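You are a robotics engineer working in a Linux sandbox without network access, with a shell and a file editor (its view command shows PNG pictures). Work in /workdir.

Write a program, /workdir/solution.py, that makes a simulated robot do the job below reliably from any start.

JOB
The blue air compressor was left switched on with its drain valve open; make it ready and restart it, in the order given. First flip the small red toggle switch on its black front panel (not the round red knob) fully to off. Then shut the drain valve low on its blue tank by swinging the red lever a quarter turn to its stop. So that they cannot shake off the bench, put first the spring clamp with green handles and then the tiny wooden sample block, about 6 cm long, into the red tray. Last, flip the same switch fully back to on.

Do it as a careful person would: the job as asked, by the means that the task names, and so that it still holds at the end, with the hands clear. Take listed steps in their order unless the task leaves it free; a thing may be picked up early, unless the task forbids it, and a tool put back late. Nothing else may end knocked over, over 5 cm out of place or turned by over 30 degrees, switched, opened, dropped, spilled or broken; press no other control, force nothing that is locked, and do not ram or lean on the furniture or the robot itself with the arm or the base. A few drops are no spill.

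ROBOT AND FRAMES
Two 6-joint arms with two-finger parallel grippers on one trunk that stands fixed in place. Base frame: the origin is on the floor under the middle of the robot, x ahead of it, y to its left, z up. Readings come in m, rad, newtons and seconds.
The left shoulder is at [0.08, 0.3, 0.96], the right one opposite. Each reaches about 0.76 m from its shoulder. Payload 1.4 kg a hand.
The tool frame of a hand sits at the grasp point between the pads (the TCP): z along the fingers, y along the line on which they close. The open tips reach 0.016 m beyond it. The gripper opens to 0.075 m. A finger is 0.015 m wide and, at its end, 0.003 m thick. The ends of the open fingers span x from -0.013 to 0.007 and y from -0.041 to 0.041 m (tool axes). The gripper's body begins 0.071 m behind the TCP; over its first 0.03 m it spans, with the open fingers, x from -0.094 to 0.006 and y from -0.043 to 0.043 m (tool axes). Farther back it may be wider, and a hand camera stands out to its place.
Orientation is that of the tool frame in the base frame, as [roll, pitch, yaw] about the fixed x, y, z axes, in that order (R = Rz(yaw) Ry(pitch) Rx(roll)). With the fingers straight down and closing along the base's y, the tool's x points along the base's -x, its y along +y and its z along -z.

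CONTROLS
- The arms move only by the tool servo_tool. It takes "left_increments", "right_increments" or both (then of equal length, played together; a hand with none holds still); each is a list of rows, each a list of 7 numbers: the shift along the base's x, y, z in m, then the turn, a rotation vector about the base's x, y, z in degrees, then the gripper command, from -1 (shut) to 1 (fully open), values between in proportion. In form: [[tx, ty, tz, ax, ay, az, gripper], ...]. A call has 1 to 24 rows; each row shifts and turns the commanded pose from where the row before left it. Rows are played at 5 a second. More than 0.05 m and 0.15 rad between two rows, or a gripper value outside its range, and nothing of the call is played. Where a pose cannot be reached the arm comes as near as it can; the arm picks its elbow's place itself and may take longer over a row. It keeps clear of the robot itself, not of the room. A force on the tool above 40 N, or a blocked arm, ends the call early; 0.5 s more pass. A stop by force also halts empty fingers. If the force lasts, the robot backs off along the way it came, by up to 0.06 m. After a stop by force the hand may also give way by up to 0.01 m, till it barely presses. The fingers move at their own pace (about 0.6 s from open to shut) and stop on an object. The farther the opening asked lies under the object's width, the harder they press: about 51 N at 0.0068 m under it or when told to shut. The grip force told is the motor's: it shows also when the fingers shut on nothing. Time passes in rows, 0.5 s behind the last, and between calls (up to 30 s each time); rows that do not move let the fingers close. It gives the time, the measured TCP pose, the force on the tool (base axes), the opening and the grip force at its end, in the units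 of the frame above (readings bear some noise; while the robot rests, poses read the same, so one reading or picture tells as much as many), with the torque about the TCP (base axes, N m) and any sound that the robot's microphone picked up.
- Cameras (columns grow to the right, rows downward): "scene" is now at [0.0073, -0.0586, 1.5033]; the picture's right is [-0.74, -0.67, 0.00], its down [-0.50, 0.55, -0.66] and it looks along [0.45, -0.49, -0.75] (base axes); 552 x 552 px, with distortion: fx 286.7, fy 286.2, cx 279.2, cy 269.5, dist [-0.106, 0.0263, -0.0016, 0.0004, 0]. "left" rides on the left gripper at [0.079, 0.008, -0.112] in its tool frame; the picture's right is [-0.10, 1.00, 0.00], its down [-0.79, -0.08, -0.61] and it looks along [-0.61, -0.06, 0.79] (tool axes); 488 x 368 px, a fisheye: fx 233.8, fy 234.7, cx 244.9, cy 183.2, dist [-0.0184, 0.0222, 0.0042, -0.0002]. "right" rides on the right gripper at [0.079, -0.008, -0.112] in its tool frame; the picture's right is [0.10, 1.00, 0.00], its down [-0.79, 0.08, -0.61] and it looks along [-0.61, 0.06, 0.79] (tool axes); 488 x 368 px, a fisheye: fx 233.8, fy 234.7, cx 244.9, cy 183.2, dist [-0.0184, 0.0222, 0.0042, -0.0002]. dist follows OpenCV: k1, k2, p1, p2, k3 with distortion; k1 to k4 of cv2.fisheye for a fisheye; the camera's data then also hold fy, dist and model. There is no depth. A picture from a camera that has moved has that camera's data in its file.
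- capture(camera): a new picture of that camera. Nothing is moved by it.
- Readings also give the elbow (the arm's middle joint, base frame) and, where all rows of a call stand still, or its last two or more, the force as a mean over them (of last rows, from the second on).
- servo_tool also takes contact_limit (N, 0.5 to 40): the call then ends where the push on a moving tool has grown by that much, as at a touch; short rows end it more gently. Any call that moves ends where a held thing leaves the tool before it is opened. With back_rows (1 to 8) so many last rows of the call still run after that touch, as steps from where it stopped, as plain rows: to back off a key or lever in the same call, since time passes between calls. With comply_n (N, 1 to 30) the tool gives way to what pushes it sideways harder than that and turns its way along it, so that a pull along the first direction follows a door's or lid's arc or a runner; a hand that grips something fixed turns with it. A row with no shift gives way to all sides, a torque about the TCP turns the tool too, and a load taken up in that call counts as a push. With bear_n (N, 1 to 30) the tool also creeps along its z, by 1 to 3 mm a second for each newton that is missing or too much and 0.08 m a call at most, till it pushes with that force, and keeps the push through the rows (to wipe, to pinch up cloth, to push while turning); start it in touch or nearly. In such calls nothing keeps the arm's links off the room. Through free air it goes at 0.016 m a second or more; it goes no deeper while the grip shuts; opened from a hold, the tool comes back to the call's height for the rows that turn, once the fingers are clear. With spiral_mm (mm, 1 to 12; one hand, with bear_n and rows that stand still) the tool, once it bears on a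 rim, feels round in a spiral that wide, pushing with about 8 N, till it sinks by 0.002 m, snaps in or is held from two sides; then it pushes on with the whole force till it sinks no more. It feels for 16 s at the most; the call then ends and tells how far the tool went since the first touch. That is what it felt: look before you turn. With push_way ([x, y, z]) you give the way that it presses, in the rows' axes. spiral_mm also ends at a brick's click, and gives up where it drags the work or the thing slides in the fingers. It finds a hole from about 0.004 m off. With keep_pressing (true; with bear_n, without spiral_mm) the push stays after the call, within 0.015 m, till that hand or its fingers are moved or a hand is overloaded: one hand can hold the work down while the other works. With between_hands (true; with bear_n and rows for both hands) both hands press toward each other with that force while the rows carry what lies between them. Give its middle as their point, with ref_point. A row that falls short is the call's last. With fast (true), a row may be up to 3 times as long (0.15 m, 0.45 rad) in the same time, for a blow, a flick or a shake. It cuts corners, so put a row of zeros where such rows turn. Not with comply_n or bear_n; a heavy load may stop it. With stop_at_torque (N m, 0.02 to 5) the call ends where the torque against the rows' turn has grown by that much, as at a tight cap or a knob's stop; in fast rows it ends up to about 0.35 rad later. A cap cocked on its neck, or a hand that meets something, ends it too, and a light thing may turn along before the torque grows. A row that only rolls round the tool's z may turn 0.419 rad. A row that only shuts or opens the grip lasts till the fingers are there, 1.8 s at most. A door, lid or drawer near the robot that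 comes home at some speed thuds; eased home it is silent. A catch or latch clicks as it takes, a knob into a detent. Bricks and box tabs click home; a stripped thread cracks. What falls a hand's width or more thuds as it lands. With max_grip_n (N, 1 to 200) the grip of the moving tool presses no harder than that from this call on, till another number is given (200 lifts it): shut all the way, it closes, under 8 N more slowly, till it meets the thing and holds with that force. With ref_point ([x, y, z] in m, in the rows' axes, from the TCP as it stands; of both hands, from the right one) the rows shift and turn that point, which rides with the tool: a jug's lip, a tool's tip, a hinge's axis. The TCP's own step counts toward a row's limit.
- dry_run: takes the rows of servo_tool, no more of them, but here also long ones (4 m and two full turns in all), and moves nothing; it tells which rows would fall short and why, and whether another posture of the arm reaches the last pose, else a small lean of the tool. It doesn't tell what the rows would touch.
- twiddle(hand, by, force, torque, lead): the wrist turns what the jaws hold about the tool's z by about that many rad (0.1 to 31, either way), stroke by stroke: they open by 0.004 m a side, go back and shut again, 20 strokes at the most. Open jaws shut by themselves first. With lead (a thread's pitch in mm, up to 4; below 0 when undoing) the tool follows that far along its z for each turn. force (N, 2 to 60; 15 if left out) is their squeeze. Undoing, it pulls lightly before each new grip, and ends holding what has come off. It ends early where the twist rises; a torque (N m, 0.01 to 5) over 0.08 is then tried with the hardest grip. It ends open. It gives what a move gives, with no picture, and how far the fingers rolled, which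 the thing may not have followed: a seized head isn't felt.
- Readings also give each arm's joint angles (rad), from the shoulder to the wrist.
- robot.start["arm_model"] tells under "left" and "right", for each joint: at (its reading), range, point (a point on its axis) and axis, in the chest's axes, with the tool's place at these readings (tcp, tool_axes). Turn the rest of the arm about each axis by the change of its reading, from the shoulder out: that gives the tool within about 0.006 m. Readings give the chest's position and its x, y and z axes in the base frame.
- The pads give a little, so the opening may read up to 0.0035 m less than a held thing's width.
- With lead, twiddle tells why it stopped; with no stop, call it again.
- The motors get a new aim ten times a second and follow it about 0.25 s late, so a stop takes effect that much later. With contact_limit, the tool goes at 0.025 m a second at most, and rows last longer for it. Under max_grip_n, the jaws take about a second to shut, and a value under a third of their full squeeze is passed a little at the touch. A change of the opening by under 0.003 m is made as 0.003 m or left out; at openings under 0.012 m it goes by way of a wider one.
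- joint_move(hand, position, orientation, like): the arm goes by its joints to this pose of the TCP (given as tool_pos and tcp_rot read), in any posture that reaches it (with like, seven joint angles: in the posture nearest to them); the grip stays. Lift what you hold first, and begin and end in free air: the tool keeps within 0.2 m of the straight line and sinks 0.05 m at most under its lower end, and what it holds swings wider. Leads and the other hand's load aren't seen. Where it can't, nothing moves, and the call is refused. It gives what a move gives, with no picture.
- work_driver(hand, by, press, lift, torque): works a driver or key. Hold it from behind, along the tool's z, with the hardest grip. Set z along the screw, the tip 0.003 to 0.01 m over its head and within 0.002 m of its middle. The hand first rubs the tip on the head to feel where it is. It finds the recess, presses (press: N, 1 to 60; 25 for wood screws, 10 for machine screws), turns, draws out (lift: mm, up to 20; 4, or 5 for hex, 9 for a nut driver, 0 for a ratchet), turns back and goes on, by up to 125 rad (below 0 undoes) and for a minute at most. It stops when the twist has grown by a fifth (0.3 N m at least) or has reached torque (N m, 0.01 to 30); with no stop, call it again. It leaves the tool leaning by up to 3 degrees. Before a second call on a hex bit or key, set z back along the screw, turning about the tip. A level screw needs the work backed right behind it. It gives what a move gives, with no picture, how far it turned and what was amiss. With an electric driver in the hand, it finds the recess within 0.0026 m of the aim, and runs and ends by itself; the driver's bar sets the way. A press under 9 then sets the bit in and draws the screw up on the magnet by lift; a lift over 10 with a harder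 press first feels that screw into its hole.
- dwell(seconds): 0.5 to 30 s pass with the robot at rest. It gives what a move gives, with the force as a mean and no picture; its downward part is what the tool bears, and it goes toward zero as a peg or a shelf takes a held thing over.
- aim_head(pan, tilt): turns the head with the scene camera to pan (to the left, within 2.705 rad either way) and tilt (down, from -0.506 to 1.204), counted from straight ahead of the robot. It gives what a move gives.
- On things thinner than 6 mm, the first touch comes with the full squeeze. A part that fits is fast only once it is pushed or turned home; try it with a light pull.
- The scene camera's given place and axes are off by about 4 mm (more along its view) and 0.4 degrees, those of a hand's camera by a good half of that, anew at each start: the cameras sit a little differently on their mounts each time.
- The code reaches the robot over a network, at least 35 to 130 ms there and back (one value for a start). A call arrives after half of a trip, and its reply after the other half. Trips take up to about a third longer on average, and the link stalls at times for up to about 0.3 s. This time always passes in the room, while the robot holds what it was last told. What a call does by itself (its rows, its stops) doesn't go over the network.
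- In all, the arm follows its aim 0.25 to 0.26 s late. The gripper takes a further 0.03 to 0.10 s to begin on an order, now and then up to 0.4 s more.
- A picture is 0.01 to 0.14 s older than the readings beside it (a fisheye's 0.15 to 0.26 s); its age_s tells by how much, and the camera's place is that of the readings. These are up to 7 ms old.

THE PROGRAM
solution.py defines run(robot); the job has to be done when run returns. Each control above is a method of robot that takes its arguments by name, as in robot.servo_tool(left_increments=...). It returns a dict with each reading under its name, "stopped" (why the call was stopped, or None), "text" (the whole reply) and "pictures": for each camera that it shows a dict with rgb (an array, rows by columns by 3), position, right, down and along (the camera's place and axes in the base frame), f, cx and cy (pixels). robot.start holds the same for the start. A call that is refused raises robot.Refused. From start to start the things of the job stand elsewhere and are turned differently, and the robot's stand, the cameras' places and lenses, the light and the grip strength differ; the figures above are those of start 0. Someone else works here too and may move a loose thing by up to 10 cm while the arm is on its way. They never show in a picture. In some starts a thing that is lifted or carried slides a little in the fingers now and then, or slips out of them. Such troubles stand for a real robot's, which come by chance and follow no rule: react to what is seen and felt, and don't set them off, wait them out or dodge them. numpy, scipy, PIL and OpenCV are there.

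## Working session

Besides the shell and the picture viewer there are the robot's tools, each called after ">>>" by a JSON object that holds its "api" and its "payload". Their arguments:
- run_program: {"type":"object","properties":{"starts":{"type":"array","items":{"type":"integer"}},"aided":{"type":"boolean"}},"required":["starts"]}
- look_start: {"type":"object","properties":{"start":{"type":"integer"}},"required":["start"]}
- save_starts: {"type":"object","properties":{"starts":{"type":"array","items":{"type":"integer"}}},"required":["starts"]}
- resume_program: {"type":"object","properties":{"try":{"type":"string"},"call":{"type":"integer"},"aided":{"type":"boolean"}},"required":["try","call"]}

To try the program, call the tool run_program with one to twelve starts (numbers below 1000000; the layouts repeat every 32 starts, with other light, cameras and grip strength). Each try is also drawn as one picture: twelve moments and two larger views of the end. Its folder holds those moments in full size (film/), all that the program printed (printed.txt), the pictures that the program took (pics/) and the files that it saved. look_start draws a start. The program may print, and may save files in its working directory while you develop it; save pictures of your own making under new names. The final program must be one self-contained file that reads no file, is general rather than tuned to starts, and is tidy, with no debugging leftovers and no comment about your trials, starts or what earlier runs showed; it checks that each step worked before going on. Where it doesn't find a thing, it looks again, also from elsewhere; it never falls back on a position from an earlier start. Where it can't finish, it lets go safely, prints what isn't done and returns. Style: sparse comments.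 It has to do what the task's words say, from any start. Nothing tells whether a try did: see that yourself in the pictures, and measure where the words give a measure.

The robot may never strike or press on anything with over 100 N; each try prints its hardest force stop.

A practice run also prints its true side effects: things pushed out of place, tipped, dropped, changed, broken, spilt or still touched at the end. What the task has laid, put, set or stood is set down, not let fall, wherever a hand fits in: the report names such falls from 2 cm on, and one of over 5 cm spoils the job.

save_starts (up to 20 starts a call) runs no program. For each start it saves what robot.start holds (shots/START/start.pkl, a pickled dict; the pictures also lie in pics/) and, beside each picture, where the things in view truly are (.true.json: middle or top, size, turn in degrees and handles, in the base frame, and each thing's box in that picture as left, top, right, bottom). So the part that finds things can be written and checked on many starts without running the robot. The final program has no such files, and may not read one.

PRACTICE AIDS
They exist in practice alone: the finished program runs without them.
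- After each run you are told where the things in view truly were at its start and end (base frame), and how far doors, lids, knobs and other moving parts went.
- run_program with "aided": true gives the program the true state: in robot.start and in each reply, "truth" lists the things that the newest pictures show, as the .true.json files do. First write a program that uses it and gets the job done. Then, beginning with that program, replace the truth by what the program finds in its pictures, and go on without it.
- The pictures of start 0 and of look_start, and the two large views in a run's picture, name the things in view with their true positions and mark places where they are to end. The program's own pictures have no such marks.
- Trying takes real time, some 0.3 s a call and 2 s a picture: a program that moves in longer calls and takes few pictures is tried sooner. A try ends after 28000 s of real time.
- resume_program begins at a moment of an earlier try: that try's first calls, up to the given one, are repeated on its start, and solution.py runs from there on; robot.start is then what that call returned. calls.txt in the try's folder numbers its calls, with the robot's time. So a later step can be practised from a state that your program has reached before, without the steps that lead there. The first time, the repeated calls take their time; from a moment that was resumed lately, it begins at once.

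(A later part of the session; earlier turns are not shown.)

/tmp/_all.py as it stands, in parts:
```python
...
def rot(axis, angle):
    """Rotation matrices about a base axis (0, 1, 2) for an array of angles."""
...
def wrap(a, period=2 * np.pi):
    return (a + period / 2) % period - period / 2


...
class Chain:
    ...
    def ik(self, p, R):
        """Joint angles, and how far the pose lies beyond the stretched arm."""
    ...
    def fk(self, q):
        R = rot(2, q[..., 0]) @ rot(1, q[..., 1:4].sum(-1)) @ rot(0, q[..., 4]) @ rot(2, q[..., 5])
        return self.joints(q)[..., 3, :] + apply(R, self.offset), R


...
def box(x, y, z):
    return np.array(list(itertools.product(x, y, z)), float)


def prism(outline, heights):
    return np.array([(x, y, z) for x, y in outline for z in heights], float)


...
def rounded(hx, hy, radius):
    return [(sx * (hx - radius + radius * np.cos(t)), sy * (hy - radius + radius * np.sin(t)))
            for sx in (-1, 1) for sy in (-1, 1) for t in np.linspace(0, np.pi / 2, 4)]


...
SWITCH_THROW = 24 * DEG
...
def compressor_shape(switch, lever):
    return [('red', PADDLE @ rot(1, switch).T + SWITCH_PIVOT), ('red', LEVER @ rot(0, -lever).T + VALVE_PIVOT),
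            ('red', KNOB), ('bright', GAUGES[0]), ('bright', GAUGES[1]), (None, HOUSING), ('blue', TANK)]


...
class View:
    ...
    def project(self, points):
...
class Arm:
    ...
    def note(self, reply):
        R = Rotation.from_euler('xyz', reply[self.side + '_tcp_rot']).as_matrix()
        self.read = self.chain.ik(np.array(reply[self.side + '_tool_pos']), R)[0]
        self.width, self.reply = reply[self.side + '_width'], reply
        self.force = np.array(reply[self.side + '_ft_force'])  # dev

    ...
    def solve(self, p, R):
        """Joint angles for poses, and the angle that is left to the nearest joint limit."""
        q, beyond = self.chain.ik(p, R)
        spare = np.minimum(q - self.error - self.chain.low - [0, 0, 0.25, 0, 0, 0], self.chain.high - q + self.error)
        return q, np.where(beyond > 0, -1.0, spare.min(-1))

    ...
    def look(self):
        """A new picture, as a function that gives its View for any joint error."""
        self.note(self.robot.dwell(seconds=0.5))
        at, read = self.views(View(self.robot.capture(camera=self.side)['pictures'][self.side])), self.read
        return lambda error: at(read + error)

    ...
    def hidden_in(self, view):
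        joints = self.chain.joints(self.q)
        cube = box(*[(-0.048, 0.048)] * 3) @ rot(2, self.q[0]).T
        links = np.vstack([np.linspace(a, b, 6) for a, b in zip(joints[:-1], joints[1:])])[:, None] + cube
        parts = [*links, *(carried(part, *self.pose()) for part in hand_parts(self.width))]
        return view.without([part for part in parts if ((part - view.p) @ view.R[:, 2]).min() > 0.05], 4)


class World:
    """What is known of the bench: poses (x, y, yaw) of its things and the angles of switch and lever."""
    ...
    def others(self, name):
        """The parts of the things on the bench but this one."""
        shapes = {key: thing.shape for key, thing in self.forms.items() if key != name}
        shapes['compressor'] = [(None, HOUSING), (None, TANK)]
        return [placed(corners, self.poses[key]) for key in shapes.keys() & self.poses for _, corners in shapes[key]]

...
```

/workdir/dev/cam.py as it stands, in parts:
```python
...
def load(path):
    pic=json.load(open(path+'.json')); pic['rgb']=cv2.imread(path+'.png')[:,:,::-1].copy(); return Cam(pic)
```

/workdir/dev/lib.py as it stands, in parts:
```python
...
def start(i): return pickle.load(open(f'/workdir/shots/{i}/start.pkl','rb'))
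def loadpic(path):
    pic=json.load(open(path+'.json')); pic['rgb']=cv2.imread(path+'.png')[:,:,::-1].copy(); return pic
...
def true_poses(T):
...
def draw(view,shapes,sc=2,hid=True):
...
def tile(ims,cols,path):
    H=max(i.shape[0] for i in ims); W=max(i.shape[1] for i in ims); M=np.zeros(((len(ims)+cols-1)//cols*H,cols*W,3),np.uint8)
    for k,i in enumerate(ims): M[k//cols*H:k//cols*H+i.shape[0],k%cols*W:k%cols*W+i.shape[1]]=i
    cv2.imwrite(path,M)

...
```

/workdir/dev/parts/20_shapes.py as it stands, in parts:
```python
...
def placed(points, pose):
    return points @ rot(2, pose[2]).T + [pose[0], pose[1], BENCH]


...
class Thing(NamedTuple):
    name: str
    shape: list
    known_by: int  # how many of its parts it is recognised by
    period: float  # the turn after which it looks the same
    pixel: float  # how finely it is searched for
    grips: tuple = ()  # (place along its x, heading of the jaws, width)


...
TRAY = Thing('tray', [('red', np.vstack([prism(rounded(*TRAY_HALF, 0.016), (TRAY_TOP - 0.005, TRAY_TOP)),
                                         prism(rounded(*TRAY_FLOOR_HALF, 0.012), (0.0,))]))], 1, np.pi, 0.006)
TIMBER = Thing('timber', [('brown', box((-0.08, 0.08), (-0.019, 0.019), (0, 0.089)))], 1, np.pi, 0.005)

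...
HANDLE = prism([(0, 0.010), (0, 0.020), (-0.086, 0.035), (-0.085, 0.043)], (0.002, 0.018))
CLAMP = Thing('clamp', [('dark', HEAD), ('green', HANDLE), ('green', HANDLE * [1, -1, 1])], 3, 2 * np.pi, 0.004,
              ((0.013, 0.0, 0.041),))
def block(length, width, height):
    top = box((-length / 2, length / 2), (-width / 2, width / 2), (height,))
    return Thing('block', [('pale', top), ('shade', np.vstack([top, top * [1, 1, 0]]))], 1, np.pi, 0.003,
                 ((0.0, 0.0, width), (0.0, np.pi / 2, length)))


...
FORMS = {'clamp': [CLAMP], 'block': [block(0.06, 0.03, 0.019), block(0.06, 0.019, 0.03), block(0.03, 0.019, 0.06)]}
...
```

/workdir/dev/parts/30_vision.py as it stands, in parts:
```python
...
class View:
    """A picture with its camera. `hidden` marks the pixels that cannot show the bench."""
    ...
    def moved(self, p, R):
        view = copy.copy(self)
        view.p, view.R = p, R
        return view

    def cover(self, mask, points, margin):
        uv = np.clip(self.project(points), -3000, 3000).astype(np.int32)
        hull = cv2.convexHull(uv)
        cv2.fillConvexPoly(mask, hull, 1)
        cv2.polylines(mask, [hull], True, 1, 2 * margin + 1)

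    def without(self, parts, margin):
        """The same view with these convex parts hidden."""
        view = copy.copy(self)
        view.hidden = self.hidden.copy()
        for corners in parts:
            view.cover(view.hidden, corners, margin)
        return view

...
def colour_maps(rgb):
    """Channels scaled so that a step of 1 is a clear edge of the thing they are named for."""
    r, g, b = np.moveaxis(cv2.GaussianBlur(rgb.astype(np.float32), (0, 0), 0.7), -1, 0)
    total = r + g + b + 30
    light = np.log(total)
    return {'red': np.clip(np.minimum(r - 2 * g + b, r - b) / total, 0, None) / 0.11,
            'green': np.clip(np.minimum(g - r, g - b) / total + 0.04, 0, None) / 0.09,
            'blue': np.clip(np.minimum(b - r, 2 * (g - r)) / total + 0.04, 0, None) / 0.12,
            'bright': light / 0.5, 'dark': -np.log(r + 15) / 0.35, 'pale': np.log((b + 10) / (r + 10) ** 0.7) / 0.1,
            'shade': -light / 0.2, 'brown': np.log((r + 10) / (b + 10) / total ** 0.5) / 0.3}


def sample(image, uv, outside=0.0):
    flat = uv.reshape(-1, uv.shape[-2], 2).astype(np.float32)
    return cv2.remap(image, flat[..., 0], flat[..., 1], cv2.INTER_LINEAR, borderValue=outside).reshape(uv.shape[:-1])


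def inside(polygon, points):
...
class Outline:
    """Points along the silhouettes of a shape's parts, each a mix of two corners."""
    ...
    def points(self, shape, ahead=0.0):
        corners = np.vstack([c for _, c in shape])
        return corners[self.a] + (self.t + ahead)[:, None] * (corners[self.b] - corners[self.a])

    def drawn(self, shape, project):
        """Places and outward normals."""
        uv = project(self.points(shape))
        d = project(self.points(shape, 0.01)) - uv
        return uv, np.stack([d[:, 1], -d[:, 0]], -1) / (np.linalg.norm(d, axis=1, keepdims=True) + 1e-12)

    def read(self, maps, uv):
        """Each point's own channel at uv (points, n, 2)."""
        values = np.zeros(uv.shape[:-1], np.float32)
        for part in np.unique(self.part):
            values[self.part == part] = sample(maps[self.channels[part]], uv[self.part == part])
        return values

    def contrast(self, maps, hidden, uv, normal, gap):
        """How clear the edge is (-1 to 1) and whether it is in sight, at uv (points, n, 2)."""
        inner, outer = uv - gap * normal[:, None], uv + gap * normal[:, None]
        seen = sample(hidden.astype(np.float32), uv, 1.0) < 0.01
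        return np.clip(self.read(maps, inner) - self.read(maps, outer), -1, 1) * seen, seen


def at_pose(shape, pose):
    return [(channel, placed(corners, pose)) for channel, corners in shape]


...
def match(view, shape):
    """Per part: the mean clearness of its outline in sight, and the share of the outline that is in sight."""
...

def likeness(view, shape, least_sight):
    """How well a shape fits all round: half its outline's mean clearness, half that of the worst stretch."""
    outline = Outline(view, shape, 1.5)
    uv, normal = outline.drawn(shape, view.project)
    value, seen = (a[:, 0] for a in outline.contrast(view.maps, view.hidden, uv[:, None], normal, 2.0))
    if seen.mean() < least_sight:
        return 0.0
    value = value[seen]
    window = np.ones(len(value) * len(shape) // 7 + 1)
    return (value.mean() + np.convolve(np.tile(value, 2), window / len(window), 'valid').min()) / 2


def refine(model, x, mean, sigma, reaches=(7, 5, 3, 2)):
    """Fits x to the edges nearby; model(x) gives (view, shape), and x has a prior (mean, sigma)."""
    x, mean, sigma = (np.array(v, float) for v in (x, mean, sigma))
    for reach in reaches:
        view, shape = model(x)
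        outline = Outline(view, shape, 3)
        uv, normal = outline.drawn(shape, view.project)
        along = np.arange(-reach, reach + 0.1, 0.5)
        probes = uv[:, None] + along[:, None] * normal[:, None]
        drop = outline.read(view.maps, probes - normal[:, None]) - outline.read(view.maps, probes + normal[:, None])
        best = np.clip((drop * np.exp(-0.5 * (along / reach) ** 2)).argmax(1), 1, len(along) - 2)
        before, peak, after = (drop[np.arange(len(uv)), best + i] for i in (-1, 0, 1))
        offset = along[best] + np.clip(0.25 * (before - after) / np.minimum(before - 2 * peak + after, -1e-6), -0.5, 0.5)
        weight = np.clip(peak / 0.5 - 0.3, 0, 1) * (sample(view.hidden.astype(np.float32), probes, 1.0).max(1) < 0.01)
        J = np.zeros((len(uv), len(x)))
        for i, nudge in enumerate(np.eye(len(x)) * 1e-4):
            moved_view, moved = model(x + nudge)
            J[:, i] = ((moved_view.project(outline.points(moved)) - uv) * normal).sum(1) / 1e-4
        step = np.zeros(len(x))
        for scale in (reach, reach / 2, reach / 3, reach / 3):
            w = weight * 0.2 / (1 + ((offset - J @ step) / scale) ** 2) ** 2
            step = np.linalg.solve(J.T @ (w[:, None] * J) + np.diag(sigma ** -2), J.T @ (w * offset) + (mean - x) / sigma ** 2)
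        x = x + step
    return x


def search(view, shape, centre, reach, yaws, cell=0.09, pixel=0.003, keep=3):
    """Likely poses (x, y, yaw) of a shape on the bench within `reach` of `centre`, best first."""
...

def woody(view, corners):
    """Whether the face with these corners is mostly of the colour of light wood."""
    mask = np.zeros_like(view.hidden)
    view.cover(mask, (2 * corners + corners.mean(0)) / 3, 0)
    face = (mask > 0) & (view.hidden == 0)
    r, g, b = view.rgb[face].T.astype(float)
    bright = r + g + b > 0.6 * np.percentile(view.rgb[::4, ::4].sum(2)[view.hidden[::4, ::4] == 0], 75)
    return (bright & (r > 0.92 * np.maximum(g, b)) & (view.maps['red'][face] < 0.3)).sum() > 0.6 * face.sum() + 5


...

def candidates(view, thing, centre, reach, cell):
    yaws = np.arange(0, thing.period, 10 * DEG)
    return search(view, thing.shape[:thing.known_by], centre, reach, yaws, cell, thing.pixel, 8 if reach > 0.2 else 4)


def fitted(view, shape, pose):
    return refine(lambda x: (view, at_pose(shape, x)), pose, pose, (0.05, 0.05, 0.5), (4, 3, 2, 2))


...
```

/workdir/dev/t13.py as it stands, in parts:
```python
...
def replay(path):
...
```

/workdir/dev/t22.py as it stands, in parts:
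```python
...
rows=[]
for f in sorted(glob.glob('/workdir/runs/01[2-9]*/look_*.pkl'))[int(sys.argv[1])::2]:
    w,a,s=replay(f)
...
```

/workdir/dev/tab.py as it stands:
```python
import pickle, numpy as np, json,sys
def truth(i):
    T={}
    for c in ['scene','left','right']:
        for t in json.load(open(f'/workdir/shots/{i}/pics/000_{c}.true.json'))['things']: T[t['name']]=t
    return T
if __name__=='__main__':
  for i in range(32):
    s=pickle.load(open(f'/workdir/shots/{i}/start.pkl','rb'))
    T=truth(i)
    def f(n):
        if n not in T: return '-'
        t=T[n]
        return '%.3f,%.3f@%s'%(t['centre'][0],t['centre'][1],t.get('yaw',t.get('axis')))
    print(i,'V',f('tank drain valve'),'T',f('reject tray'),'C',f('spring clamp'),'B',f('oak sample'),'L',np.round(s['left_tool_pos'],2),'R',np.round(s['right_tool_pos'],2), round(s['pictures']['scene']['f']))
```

View /tmp/m.png

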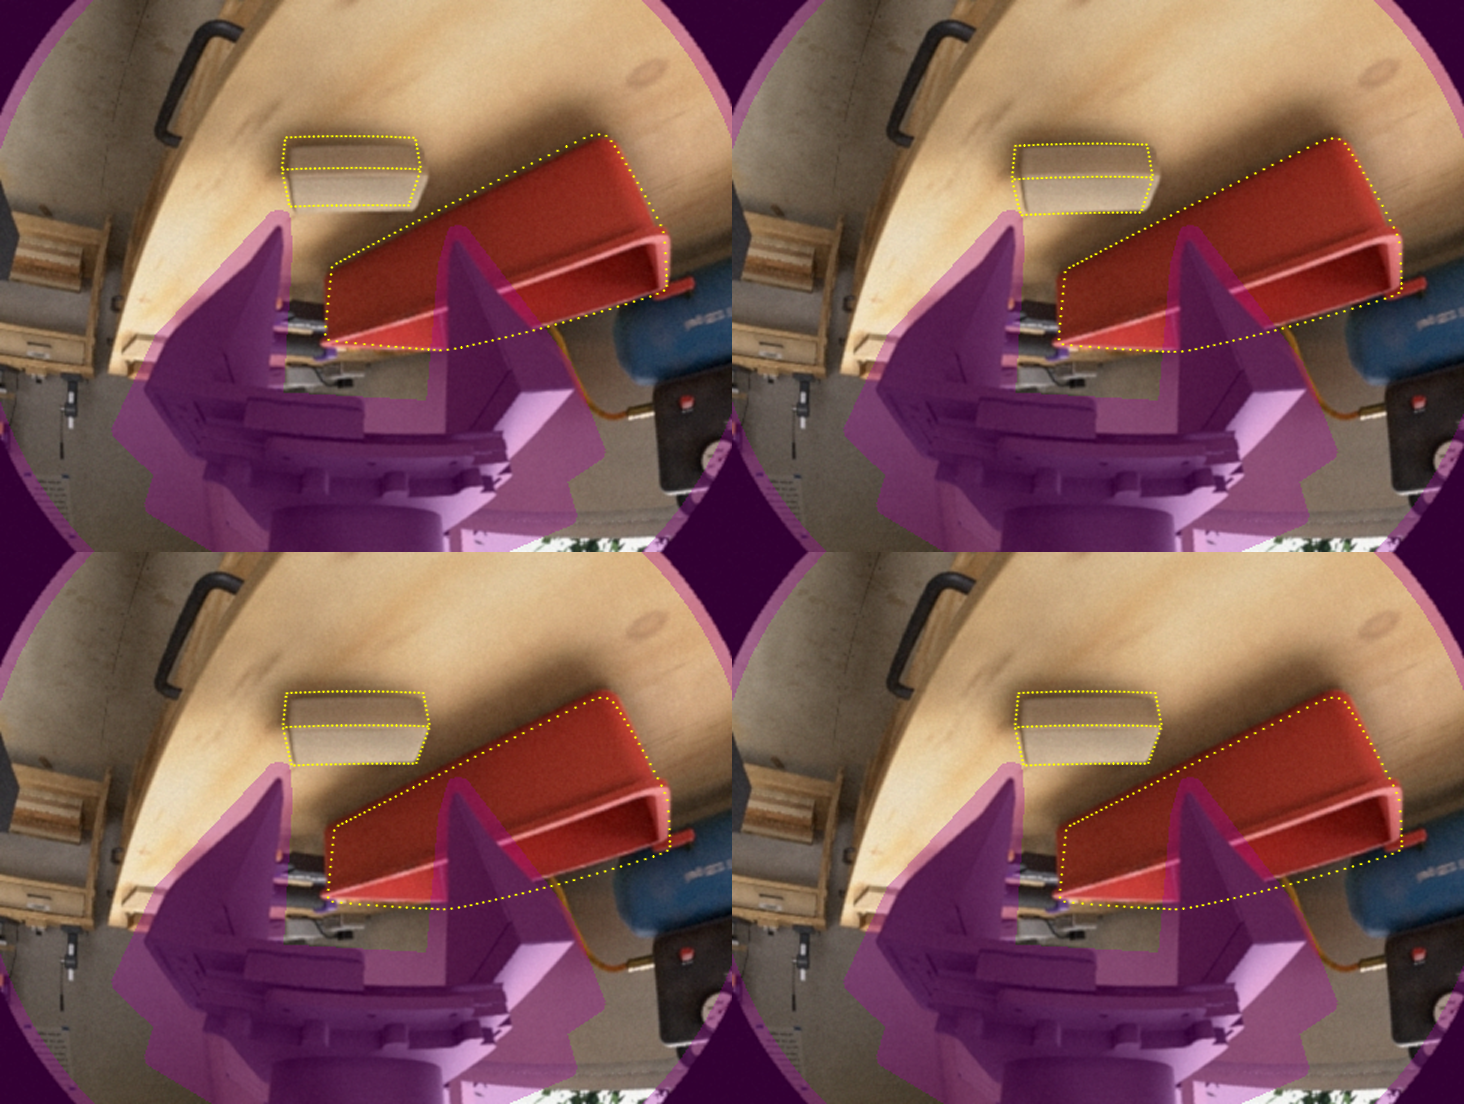

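```bash
cd /workdir/dev; python - <<'E'
p='parts/30_vision.py'; s=open(p).read()
old=s[s.index('def likeness'):s.index('def refine')]
new='''def likeness(view, shape, least_sight, in_glare=0.0):
    """How well a shape fits all round: half its outline's mean clearness, half that of the worst stretch."""
    outline = Outline(view, shape, 1.5)
    uv, normal = outline.drawn(shape, view.project)
    slack = 0.0012 * view.f[0] / np.linalg.norm(shape[0][1].mean(0) - view.p)
    probes = uv[:, None] + np.linspace(-slack, slack, 5)[:, None] * normal[:, None]
    value, seen = outline.contrast(view.maps, view.hidden, probes, normal, 2.0)
    seen = seen.all(1)
    if seen.mean() < least_sight:
        return 0.0
    value = np.where(sample(view.maps['glare'], uv - 2 * normal) > 0.5, np.maximum(value.max(1), in_glare), value.max(1))[seen]
    window = np.ones(len(value) * len(shape) // 7 + 1)
    return (value.mean() + np.convolve(np.tile(value, 2), window / len(window), 'valid').min()) / 2


'''
s=s.replace(old,new)
old=s[s.index('def woody'):s.index('def candidates')]
new='''def woody(view, corners, brightness):
    """Whether what these corners enclose is mostly of the colour of wood, and so bright against the picture."""
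    mask = np.zeros_like(view.hidden)
    view.cover(mask, (3 * corners + corners.mean(0)) / 4, 0)
    face = (mask > 0) & (view.hidden == 0)
    r, g, b = view.rgb[face].T.astype(float)
    bright = r + g + b > brightness * np.percentile(view.rgb[::4, ::4].sum(2)[view.hidden[::4, ::4] == 0], 75)
    return (bright & (r > 0.92 * np.maximum(g, b)) & (view.maps['red'][face] < 0.5)).sum() > 0.7 * face.sum() + 4


def rating(view, thing, pose):
    shape = at_pose(thing.shape, pose)
    if thing.name != 'block':
        return likeness(view, shape, 0.25 if thing is TRAY and view.fisheye else 0.55)
    (_, top), (_, body) = shape
    if not (woody(view, top, 0.6) and woody(view, body, 0.2)):
        return 0.0
    # Where glare drowns the edges of the top, the shaded sides have to tell.
    return likeness(view, shape[:1], 0.55, 0.8 * match(view, [(None, top), ('shade', body)])[0][1])


'''
s=s.replace(old,new)
s=s.replace("return search(view, thing.shape[:thing.known_by], centre","return search(view, [part for part in thing.shape if part[0]], centre")
old=s[s.index("    return {'red'"):s.index('def sample')]
new='''    return {'red': np.clip(np.minimum(r - 2 * g + b, r - b) / total, 0, None) / 0.11,
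            'green': np.clip(np.minimum(g - r, g - b) / total + P[0], 0, None) / P[1],
            'blue': np.clip(np.minimum(b - r, 2 * (g - r)) / total + 0.04, 0, None) / 0.12,
            'bright': light / 0.5, 'shade': -light / 0.2, 'dark': -np.log(r + 15) / P[2],
            'pale': np.log((b + 10) / (r + 10) ** 0.7) / 0.1, 'glare': (b > 240).astype(np.float32),
            'brown': (P[3] * np.log((r + 10) / (g + 10)) + P[4] * np.log((r + 10) / (b + 10)) - P[5] * light) / P[6]}


P = [0.04, 0.09, 0.35, 0, 1, 0.5, 0.3]


'''
s=s.replace(old,new)
open(p,'w').write(s)
p='parts/20_shapes.py'; s=open(p).read()
s=s.replace("    known_by: int  # how many of its parts it is recognised by\n","")
s=s.replace("(0.0,))]))], 1, np.pi, 0.006)","(0.0,))]))], np.pi, 0.006)").replace("(0, 0.089)))], 1, np.pi, 0.005)","(0, 0.089)))], np.pi, 0.005)").replace("[1, -1, 1])], 3, 2 * np.pi","[1, -1, 1])], 2 * np.pi")
s=s.replace("('shade', np.vstack([top, top * [1, 1, 0]]))], 1, np.pi","(None, np.vstack([top, top * [1, 1, 0]]))], np.pi")
open(p,'w').write(s)
E
cat > t24.py <<'E'
from lib import *
import lib
lib.VERB=0
def dataset():
    for i in range(72):
        class R: start=start(i)
        w=World(R); v=w.eye
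        for a in w.arms: v=a.hidden_in(v)
        yield str(i),w,v,true_poses(truth(i))
    for d in sorted(glob.glob('/workdir/runs/01[2-9]_*')+glob.glob('/workdir/runs/0[2-9]*')):
        log=pickle.load(open(d+'/log.pkl','rb')); caps=[n for n,(name,kw,r) in enumerate(log) if name=='capture' and kw['camera']=='scene']
        pics=sorted(glob.glob(d+'/pics/*_scene.png'))[1:]
        for n,f in list(zip(caps,pics))[1:2]:
            class R: start=start(int(d.split('start')[1])%32)
            w=World(R); v=View(loadpic(f[:-4]))
            for a in w.arms: a.note(log[n-1][2]); v=a.hidden_in(v)
            T=true_poses(truth(int(d.split('start')[1])%32)); T.update(true_poses(log[n][2].get('truth') or []))
            yield d[14:],w,v,T
if __name__=='__main__':
  name=sys.argv[1]; th={'timber':TIMBER,'tray':TRAY}.get(name) or FORMS[name][0]
  for P in eval(sys.argv[2]):
    for k,x in P.items(): lib.P[k]=x
    out=[]; ids=[]
    for tag,w,v,T in dataset():
        if not {name,'compressor','tray'}<=set(T): continue
        w.poses={k:T[k] for k in T if k!=name and k!='block'}; w.forms={k:x for k,x in dict(tray=TRAY,timber=TIMBER,clamp=CLAMP).items() if k in T}
        for k,x in w.forms.items():
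            if k in w.poses and k!='timber': w.poses[k]=fitted(v,x.shape,T[k])
        w.centre=placed(np.array([-0.26,-0.03,0]),w.poses['compressor'])[:2]
        if match(v,at_pose(th.shape,T[name]))[1][:1 if name=='block' else 3].min()<0.8: continue
        part=v.without(w.others(name),1); tr,fa=0,0
        for pose in candidates(part,th,w.centre,0.36,0.12):
            pose=fitted(part,th.shape,pose); s=rating(part,th,pose); s-=max(np.hypot(*(pose[:2]-w.centre))-0.2,0)
            if np.hypot(*(pose-T[name])[:2])<0.025 and abs(wrap(pose[2]-T[name][2],th.period))<0.3: tr=max(tr,s)
            elif np.hypot(*(pose-T[name])[:2])>0.03: fa=max(fa,s)
        out.append((tr,fa)); ids.append(tag)
    o=np.array(out); print(name,P,'n',len(o),'true mean %.2f'%o[:,0].mean(),'low',[(ids[k],round(float(o[k,0]),2)) for k in np.argsort(o[:,0])[:5]],'false high',np.round(np.sort(o[:,1])[::-1][:6],2),'wrong',[i for i,x in zip(ids,o) if x[0]<=x[1]],flush=True)
E
(python t24.py block "[{}]"; python t24.py clamp "[{},{0:.06,1:.06,2:.25},{0:.1,1:.07,2:.25}]") & python t24.py timber "[{},{3:1,4:0,5:0,6:.08},{3:1,4:0,5:.15,6:.12},{3:1,4:.3,5:.1,6:.18}]"; wait
```

```text
timber {} n 19 true mean 0.51 low [('013_start0', 0.29), ('0', 0.3), ('41', 0.32), ('23', 0.33), ('013_start4', 0.38)] false high [0.44 0.42 0.42 0.41 0.41 0.4 ] wrong ['23', '41', '013_start0', '013_start4']
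timber {3: 1, 4: 0, 5: 0, 6: 0.08} n 19 true mean 0.68 low [('32', 0.49), ('013_start4', 0.49), ('0', 0.53), ('013_start0', 0.54), ('42', 0.57)] false high [0.59 0.54 0.45 0.43 0.42 0.41] wrong []
block {} n 65 true mean 0.91 low [('013_start7', 0.0), ('58', 0.78), ('66', 0.82), ('65', 0.82), ('26', 0.82)] false high [0.65 0.62 0.61 0.6  0.58 0.58] wrong ['013_start7']
timber {3: 1, 4: 0, 5: 0.15, 6: 0.12} n 19 true mean 0.54 low [('0', 0.33), ('013_start0', 0.35), ('013_start4', 0.4), ('32', 0.4), ('41', 0.42)] false high [0.53 0.46 0.42 0.42 0.41 0.41] wrong []
timber {3: 1, 4: 0.3, 5: 0.1, 6: 0.18} n 19 true mean 0.57 low [('013_start4', 0.37), ('0', 0.42), ('013_start0', 0.42), ('32', 0.44), ('41', 0.47)] false high [0.56 0.45 0.44 0.43 0.4  0.4 ] wrong ['013_start4']
clamp {} n 54 true mean 0.86 low [('013_start7', 0.48), ('54', 0.76), ('13', 0.76), ('53', 0.8), ('40', 0.81)] false high [0.66 0.45 0.43 0.41 0.39 0.39] wrong []
clamp {0: 0.06, 1: 0.06, 2: 0.25} n 54 true mean 0.90 low [('013_start7', 0.67), ('13', 0.8), ('54', 0.82), ('013_start0', 0.83), ('53', 0.85)] false high [0.69 0.47 0.47 0.46 0.44 0.44] wrong []
Still running in the background as job /tmp/bash_jobs.1000/64550c368b8c (pid 4325).
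```

```bash
sleep 100; tail -1 /tmp/bash_jobs.1000/64550c368b8c/stdout; cd /workdir/dev; cat > t25.py <<'E'
from t24 import *
for k,x in {0:.06,1:.06,2:.25,3:1,4:0,5:0,6:.08}.items(): lib.P[k]=x
ims=[]
for tag,w,v,T in dataset():
    if tag=='013_start7':
        th=FORMS['block'][0]; p=fitted(v,th.shape,T['block']); sh=at_pose(th.shape,p); print(p-T['block'],rating(v,th,p),woody(v,sh[0][1],.6),woody(v,sh[1][1],.2),match(v,[(None,sh[0][1]),('shade',sh[1][1])]))
        c=placed(np.array([-0.26,-0.03,0]),T['compressor'])[:2]; print(T['block'],np.array(candidates(v,th,c,.36,.12)))
    if tag in ('32','013_start4','0','013_start0','42','012_start9'):
        p=fitted(v,TIMBER.shape,T['timber']); c=v.project(np.r_[p[:2],.92]).astype(int); im=draw(v,[at_pose(TIMBER.shape,p)],4); ims.append(im[(c[1]-45)*4:(c[1]+45)*4,(c[0]-45)*4:(c[0]+45)*4])
        ims.append(cv2.resize(np.dstack([np.clip(v.maps['brown']*40,0,255)]*3).astype(np.uint8)[c[1]-45:c[1]+45,c[0]-45:c[0]+45],None,fx=4,fy=4))
tile(ims,4,'/tmp/m.png')
E
python t25.py
```

```text
clamp {0: 0.06, 1: 0.06, 2: 0.25} n 54 true mean 0.90 low [('013_start7', 0.67), ('13', 0.8), ('54', 0.82), ('013_start0', 0.83), ('53', 0.85)] false high [0.69 0.47 0.47 0.46 0.44 0.44] wrong []
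[ 0.001 -0.     0.05 ] 0.45893293221791587 True True (array([0.  , 0.86]), array([0., 1.]))
[0.468 0.252 2.461] [[0.642 0.558 2.094]
 [0.426 0.492 0.698]
 [0.219 0.246 2.094]
 [0.417 0.147 2.443]
 [0.507 0.444 1.745]
 [0.735 0.144 2.269]
 [0.648 0.288 2.618]
 [0.225 0.267 0.   ]]
```

View /tmp/m.png

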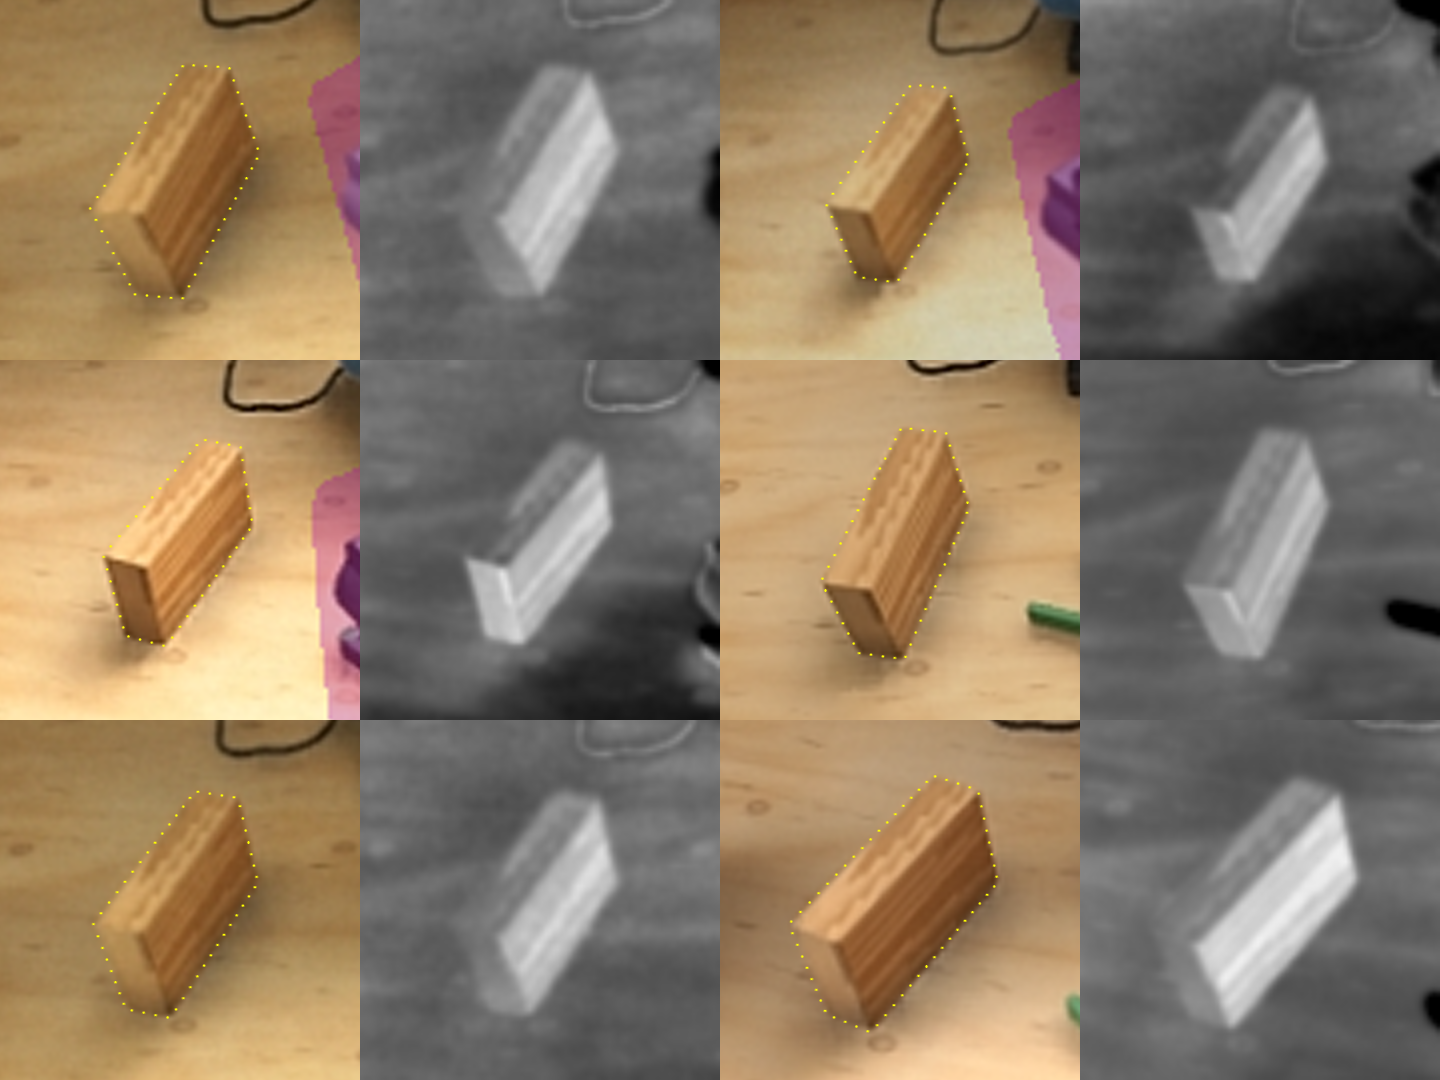

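```bash
cd /workdir/dev; cat > t26.py <<'E'
from t24 import *
res=[]
for tag,w,v,T in dataset():
    if 'compressor' not in T: continue
    ahead=np.arange(-0.3,-0.62,-0.004); L=np.arange(-.45,.45,.01)
    uv=v.project(placed(box(ahead,L,(0,)),T['compressor'])).reshape(len(ahead),-1,2)
    light=sample(v.maps['bright'],uv); seen=sample(v.hidden.astype(np.float32),uv,1.0)<.01
    drop=np.clip(light[:-3]-light[3:],-.25,.25)*(seen[:-3]&seen[3:]); n=(seen[:-3]&seen[3:]).sum(1)
    m=drop.sum(1)/np.maximum(n,20); k=m.argmax(); first=np.nonzero(m>0.6*m.max())[0][0]
    res.append((tag,round(ahead[k]-.006,3),round(ahead[first]-.006,3),round(float(m[k]),2)))
print(sorted(set(r[1] for r in res))); print(sorted(set(r[2] for r in res))); print(sorted(r[3] for r in res)[:10]); print([r for r in res if r[1]<-.45 or r[1]>-.41])
E
python t26.py | sed 's/np.float64//g'
```

```text
[(-0.594), (-0.59), (-0.586), (-0.578), (-0.482), (-0.462), (-0.422), (-0.418), (-0.414), (-0.41), (-0.406), (-0.402)]
[(-0.414), (-0.41), (-0.406), (-0.402), (-0.398)]
[0.22, 0.24, 0.24, 0.24, 0.24, 0.24, 0.25, 0.25, 0.25, 0.25]
[('1', (-0.406), (-0.406), 0.25), ('5', (-0.594), (-0.414), 0.25), ('6', (-0.406), (-0.402), 0.25), ('10', (-0.406), (-0.402), 0.25), ('11', (-0.586), (-0.41), 0.25), ('17', (-0.406), (-0.406), 0.25), ('23', (-0.402), (-0.402), 0.25), ('25', (-0.578), (-0.402), 0.25), ('27', (-0.406), (-0.402), 0.25), ('30', (-0.406), (-0.406), 0.25), ('31', (-0.406), (-0.402), 0.25), ('32', (-0.406), (-0.398), 0.25), ('36', (-0.406), (-0.402), 0.25), ('37', (-0.406), (-0.406), 0.24), ('40', (-0.402), (-0.402), 0.25), ('41', (-0.578), (-0.402), 0.25), ('42', (-0.402), (-0.398), 0.25), ('43', (-0.586), (-0.406), 0.25), ('44', (-0.406), (-0.402), 0.25), ('46', (-0.406), (-0.402), 0.25), ('50', (-0.406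), (-0.406), 0.25), ('51', (-0.406), (-0.402), 0.25), ('57', (-0.59), (-0.406), 0.25), ('59', (-0.406), (-0.406), 0.25), ('60', (-0.406), (-0.402), 0.25), ('61', (-0.406), (-0.402), 0.25), ('63', (-0.406), (-0.406), 0.25), ('67', (-0.406), (-0.406), 0.25), ('69', (-0.462), (-0.41), 0.24), ('70', (-0.406), (-0.402), 0.25), ('013_start0', (-0.482), (-0.402), 0.25), ('013_start4', (-0.594), (-0.414), 0.25)]
```

```bash
cd /workdir/dev; python - <<'E'
p='parts/30_vision.py'; s=open(p).read()
s=s.replace("np.minimum(g - r, g - b) / total + P[0], 0, None) / P[1]","np.minimum(g - r, g - b) / total + 0.06, 0, None) / 0.06").replace("-np.log(r + 15) / P[2]","-np.log(r + 15) / 0.25")
s=s.replace("(P[3] * np.log((r + 10) / (g + 10)) + P[4] * np.log((r + 10) / (b + 10)) - P[5] * light) / P[6]}","np.log((r + 10) / (g + 10)) / 0.05}").replace("P = [0.04, 0.09, 0.35, 0, 1, 0.5, 0.3]\n\n\n","")
open(p,'w').write(s)
E
cat > ba2.py <<'E'
from t13 import *
from scipy.sparse import lil_matrix
lib.VERB=0
names='thx thy top lip fx fy fz r1 r2 bl bw bh'.split()
g0=np.array([.1237,.0886,.06,.005,.1173,.0831,0.0,.016,.012,.06,.03,.019])
def shapes(g,T,load):
    out=[('red',placed(np.vstack([prism(rounded(g[0],g[1],g[7]),(g[2]-g[3],g[2])),prism(rounded(g[4],g[5],g[8]),(g[6],))]),T['tray']))]
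    def free(p): return np.abs((p[:2]-T['tray'][:2])@rot(2,T['tray'][2])[:2,:2]/[.13,.095]).max()>1
    groups=[out]
    if 'block' in T and free(T['block']): groups.append([('pale',placed(box((-g[9]/2,g[9]/2),(-g[10]/2,g[10]/2),(g[11],)),T['block']))])
    if 'clamp' in T and free(T['clamp']) and not load: groups.append(at_pose(CLAMP.shape,T['clamp']))
    groups.append(at_pose(compressor_shape(-SWITCH_THROW,0),T['compressor']))
    return groups
data=[]
for f in sorted(glob.glob('/workdir/runs/01[2-9]*/look_*.pkl')):
    if 'start7' in f and int(f[-7:-4])>160: continue
    w,a,s=replay(f); v=a.look()(a.error); T=s['true']
    if s['load'] and s['name']=='tray' and a.width>0.05: T.pop('block',0)
    data.append([f[14:],v,T,bool(s['load']),np.zeros(6),a])
def cam(v,x): return v.moved(v.p+x[:3],Rotation.from_rotvec(x[3:]).as_matrix()@v.R)
g=g0.copy()
for it,reach in enumerate((14,10,7,5,4,3,3,2)):
    A=np.zeros((len(g)+6*len(data),)*2); b=np.zeros(len(A)); stats=[]
    for k,(f,v,T,load,x,a) in enumerate(data):
        idx=np.r_[np.arange(len(g)),len(g)+6*k+np.arange(6)]; vv=cam(v,x); st=[]
        for j,sh in enumerate(shapes(g,T,load)):
            o=Outline(vv,sh,3); uv,n=o.drawn(sh,vv.project)
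            along=np.arange(-reach,reach+.1,.25); pr=uv[:,None]+along[:,None]*n[:,None]
            drop=o.read(vv.maps,pr-n[:,None])-o.read(vv.maps,pr+n[:,None]); best=(drop*np.exp(-.5*(along/reach)**2)).argmax(1); off=along[best]; peak=drop.max(1)
            wt=np.clip(peak/.5-.3,0,1)*(sample(vv.hidden.astype(np.float32),pr,1.0).max(1)<.01)/(1+(off/(reach/2))**2)**2*0.2
            J=np.zeros((len(uv),len(idx)))
            for i in range(len(idx)):
                d=np.zeros(len(idx)); d[i]=1e-4
                J[:,i]=((cam(v,x+d[len(g):]).project(o.points(shapes(g+d[:len(g)],T,load)[j]))-uv)*n).sum(1)/1e-4
            A[np.ix_(idx,idx)]+=J.T@(wt[:,None]*J); b[idx]+=J.T@(wt*off); st.append((sh[0][0][:2],int(wt.sum()*5),round(float(np.sqrt((wt*off**2).sum()/(wt.sum()+1e-9))),1)))
        stats.append(st)
    sig=np.r_[np.full(len(g),0.002 if it>2 else 1e-5),np.tile([.012]*3+[.04]*3,len(data))]; cur=np.r_[g-g0,np.concatenate([d[4] for d in data])]
    step=np.linalg.solve(A+np.diag(sig**-2),b-cur/sig**2); g+=step[:len(g)]
    for k,d in enumerate(data): d[4]=d[4]+step[len(g)+6*k:][:6]
print({n:round(float(x*1000),1) for n,x in zip(names,g)})
out={}
for (f,v,T,load,x,a),st in zip(data,stats):
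    vv=cam(v,x); R=vv.R@a.camera.R.T; p=vv.p-R@a.camera.p; q=a.chain.ik(p,R)[0]; out[f]=q
    print(f[4:],'L' if load else ' ','err',np.round((q-a.read)*1000).astype(int),'dp',np.round((p-a.chain.fk(a.read)[0])*1000).astype(int),' '.join('%s%d/%.1f'%s for s in st if s[1]))
pickle.dump(out,open('/tmp/trueq.pkl','wb'))
E
python ba2.py
```

```text
{'thx': 123.4, 'thy': 89.5, 'top': 57.6, 'lip': 3.9, 'fx': 118.1, 'fy': 83.2, 'fz': 1.8, 'r1': 16.5, 'r2': 12.0, 'bl': 58.5, 'bw': 29.4, 'bh': 16.7}
start9/look_108.pkl   err [ 25  -1  -8  -4  42 -10] dp [-2  6  3] re17/0.3 da87/0.4 re89/0.4
start9/look_112.pkl   err [ 23  -4   3 -16  38  -8] dp [-1  6  2] re12/0.4 da92/0.5 re95/0.3
start9/look_123.pkl L err [ 17 -46  89 -53  17 -16] dp [-3  5 -3] re75/0.3 pa21/0.3 re57/0.5
start9/look_135.pkl   err [ 37 -43  83 -67  37   5] dp [-3 11 -2] re50/0.3 pa23/0.4 re34/0.5
start9/look_142.pkl   err [23 -3 -8 -6 48 -1] dp [3 1 5] re79/0.4 pa57/0.2 re84/0.5
start9/look_145.pkl   err [25 -2 -9 -4 39  2] dp [3 4 4] re67/0.3 pa60/0.3 re75/0.4
start0/look_165.pkl   err [ -35   70 -106  116  -52  -56] dp [ 1 -5  0] pa8/0.2 da141/0.3
start0/look_169.pkl   err [ -28   80 -129  137  -52  -57] dp [ 1 -2  3] da192/0.3
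start0/look_181.pkl L err [  21   66 -102  113   -6  -20] dp [ 0 14 -6] re42/0.4 pa37/0.3 re39/0.4
start0/look_196.pkl   err [  15   73 -106  115  -21  -23] dp [ 1 15 -9] re38/0.4 pa45/0.3 re34/0.3
start0/look_203.pkl   err [ 35  25 -11  50  16  -4] dp [-3 11 -7] re62/0.3 pa56/0.2 re17/0.5
start0/look_207.pkl   err [ 22   8   3  32 -13 -27] dp [-3 12 -4] re41/0.3 pa68/0.2
start0/look_219.pkl L err [ 36  31 -41  91   6  -1] dp [ 0 16 -2] re61/0.4 re36/0.4
start0/look_227.pkl   err [ 28  11  21  24  -4 -10] dp [  2  15 -12] re80/0.3 re43/0.4
start16/look_105.pkl   err [  5 -20  21 -22 -21  14] dp [-4  5  3] re31/0.3 da104/0.4 re30/0.6
start16/look_108.pkl   err [ 11 -23  47 -50  -8  14] dp [-1  8  0] re17/0.4 da133/0.5 re15/0.6
start16/look_119.pkl L err [  2 -27   9  -6 -15  11] dp [-2  4  6] re56/0.3 re83/0.4
start16/look_144.pkl   err [  7 -18  20 -23 -18  17] dp [-3  6  3] re28/0.3 da109/0.4 re25/0.5
start16/look_149.pkl   err [ 11 -20  37 -36  -1  17] dp [-2  7  1] re14/0.4 da141/0.4 re17/0.6
start16/look_163.pkl L err [  1 -31   7   2 -17   9] dp [-4  3  7] re51/0.4 pa22/0.2 re44/0.4
start16/look_186.pkl   err [  7 -25  26 -23 -17  18] dp [-5  5  4] re31/0.3 da96/0.4 re34/0.6
start16/look_189.pkl   err [ 11  -5  16 -31   3  18] dp [0 8 0] re12/0.4 da129/0.5 re25/0.5
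start16/look_201.pkl L err [ 14 -33   7   3  -5  17] dp [-4  5  6] re35/0.4 pa16/0.2 re47/0.4
start16/look_212.pkl   err [-17 -29   4   6 -37  -4] dp [-4  1  6] re56/0.4 pa16/0.3 re62/0.4
start16/look_222.pkl   err [ 28 -19   0   1   2  38] dp [-4  7  5] re79/0.3 pa55/0.2 re42/0.5
start16/look_225.pkl   err [ 22 -20  13 -14  -9  36] dp [-3  8  2] re42/0.3 pa61/0.3 re40/0.4
start16/look_233.pkl L err [  6 -12  11 -30   3  15] dp [5 3 3] re76/0.3 re7/0.6
start16/look_242.pkl   err [  4  -2  -4 -20   3  14] dp [6 2 3] re82/0.3 re11/0.5
start4/look_085.pkl   err [ 26 -27  51 -42  39 -27] dp [-7  0  0] re31/0.4 da74/0.4 re75/0.5
start4/look_088.pkl   err [ 23 -25  56 -41  42 -24] dp [-6  3 -1] re18/0.5 da97/0.4 re56/0.4
start4/look_095.pkl L err [  9 -21  49 -40   7 -34] dp [ 0  3 -3] re29/0.5 pa25/0.4 re86/0.6
start4/look_107.pkl   err [  6 -34  78 -57   6 -34] dp [ 1  2 -3] re33/0.5 pa23/0.4 re77/0.6
start4/look_115.pkl   err [ 45  -5  20 -19  61  16] dp [-5  8  0] re79/0.4 pa49/0.3 re63/0.5
start4/look_118.pkl   err [ 33 -16  32 -34  42  -3] dp [-4  6  0] re75/0.3 pa46/0.4 re51/0.4
start4/look_126.pkl   err [ 22  20 -25  52  38 -11] dp [-4 -5  0] re14/0.4
start4/look_133.pkl   err [  2  34  -6  18  26 -29] dp [ 1 -5 -6] re75/0.2 pa10/0.5 re10/0.5
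start4/look_146.pkl   err [ 41  28 -10  21  50   6] dp [-1 -2 -4] re76/0.2 pa11/0.5 re21/0.4
start7/look_088.pkl   err [  33   76 -140  115   58   44] dp [-1  8  1] re60/0.5 pa9/0.6 re84/0.4
start7/look_091.pkl   err [16  7 -1 18 34 29] dp [-3 -2 -1] re36/0.3 da36/0.3 re28/0.4
start7/look_094.pkl   err [ 16  17 -18  27  31  22] dp [-2  1 -1] re69/0.3 pa23/0.3 da91/0.4 re64/0.4
start7/look_097.pkl   err [-7 22 -7 18 12  6] dp [ 0 -4 -7] re95/0.3 pa15/0.2 da95/0.4 re68/0.5
start7/look_102.pkl   err [  3  30 -21  18  21  13] dp [ 2 -1 -7] re59/0.3 da133/0.4 re16/0.5
start7/look_125.pkl   err [ 17  47 -76  64  40  24] dp [ 0  2 -2] re60/0.4 pa14/0.3 da27/0.3 re87/0.4
start7/look_128.pkl   err [ 20 -11  30  -4  35  32] dp [-4 -2 -6] re58/0.3 da11/0.4 re20/0.5
start7/look_131.pkl   err [ 15  15 -15  25  30  25] dp [-2  0 -1] re71/0.3 pa18/0.4 da76/0.4 re70/0.4
start7/look_134.pkl   err [ 14  23 -14  25  39  25] dp [ 0 -2 -2] re52/0.3 pa15/0.3 da59/0.4 re21/0.6
start7/look_137.pkl   err [ 17  24 -24  29  40  21] dp [-1  0 -3] re80/0.3 pa24/0.2 da90/0.4 re28/0.5
start7/look_140.pkl   err [-4 12 -5 21 11  3] dp [-2 -4 -5] re90/0.2 da101/0.4 re36/0.5
start7/look_143.pkl   err [  2  35 -41  35  33  18] dp [ 3 -3 -5] re41/0.3 da111/0.5 re8/0.5
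start7/look_154.pkl L err [  0  24 -19  20  19   4] dp [ 1 -3 -6] re60/0.3 re37/0.5
```

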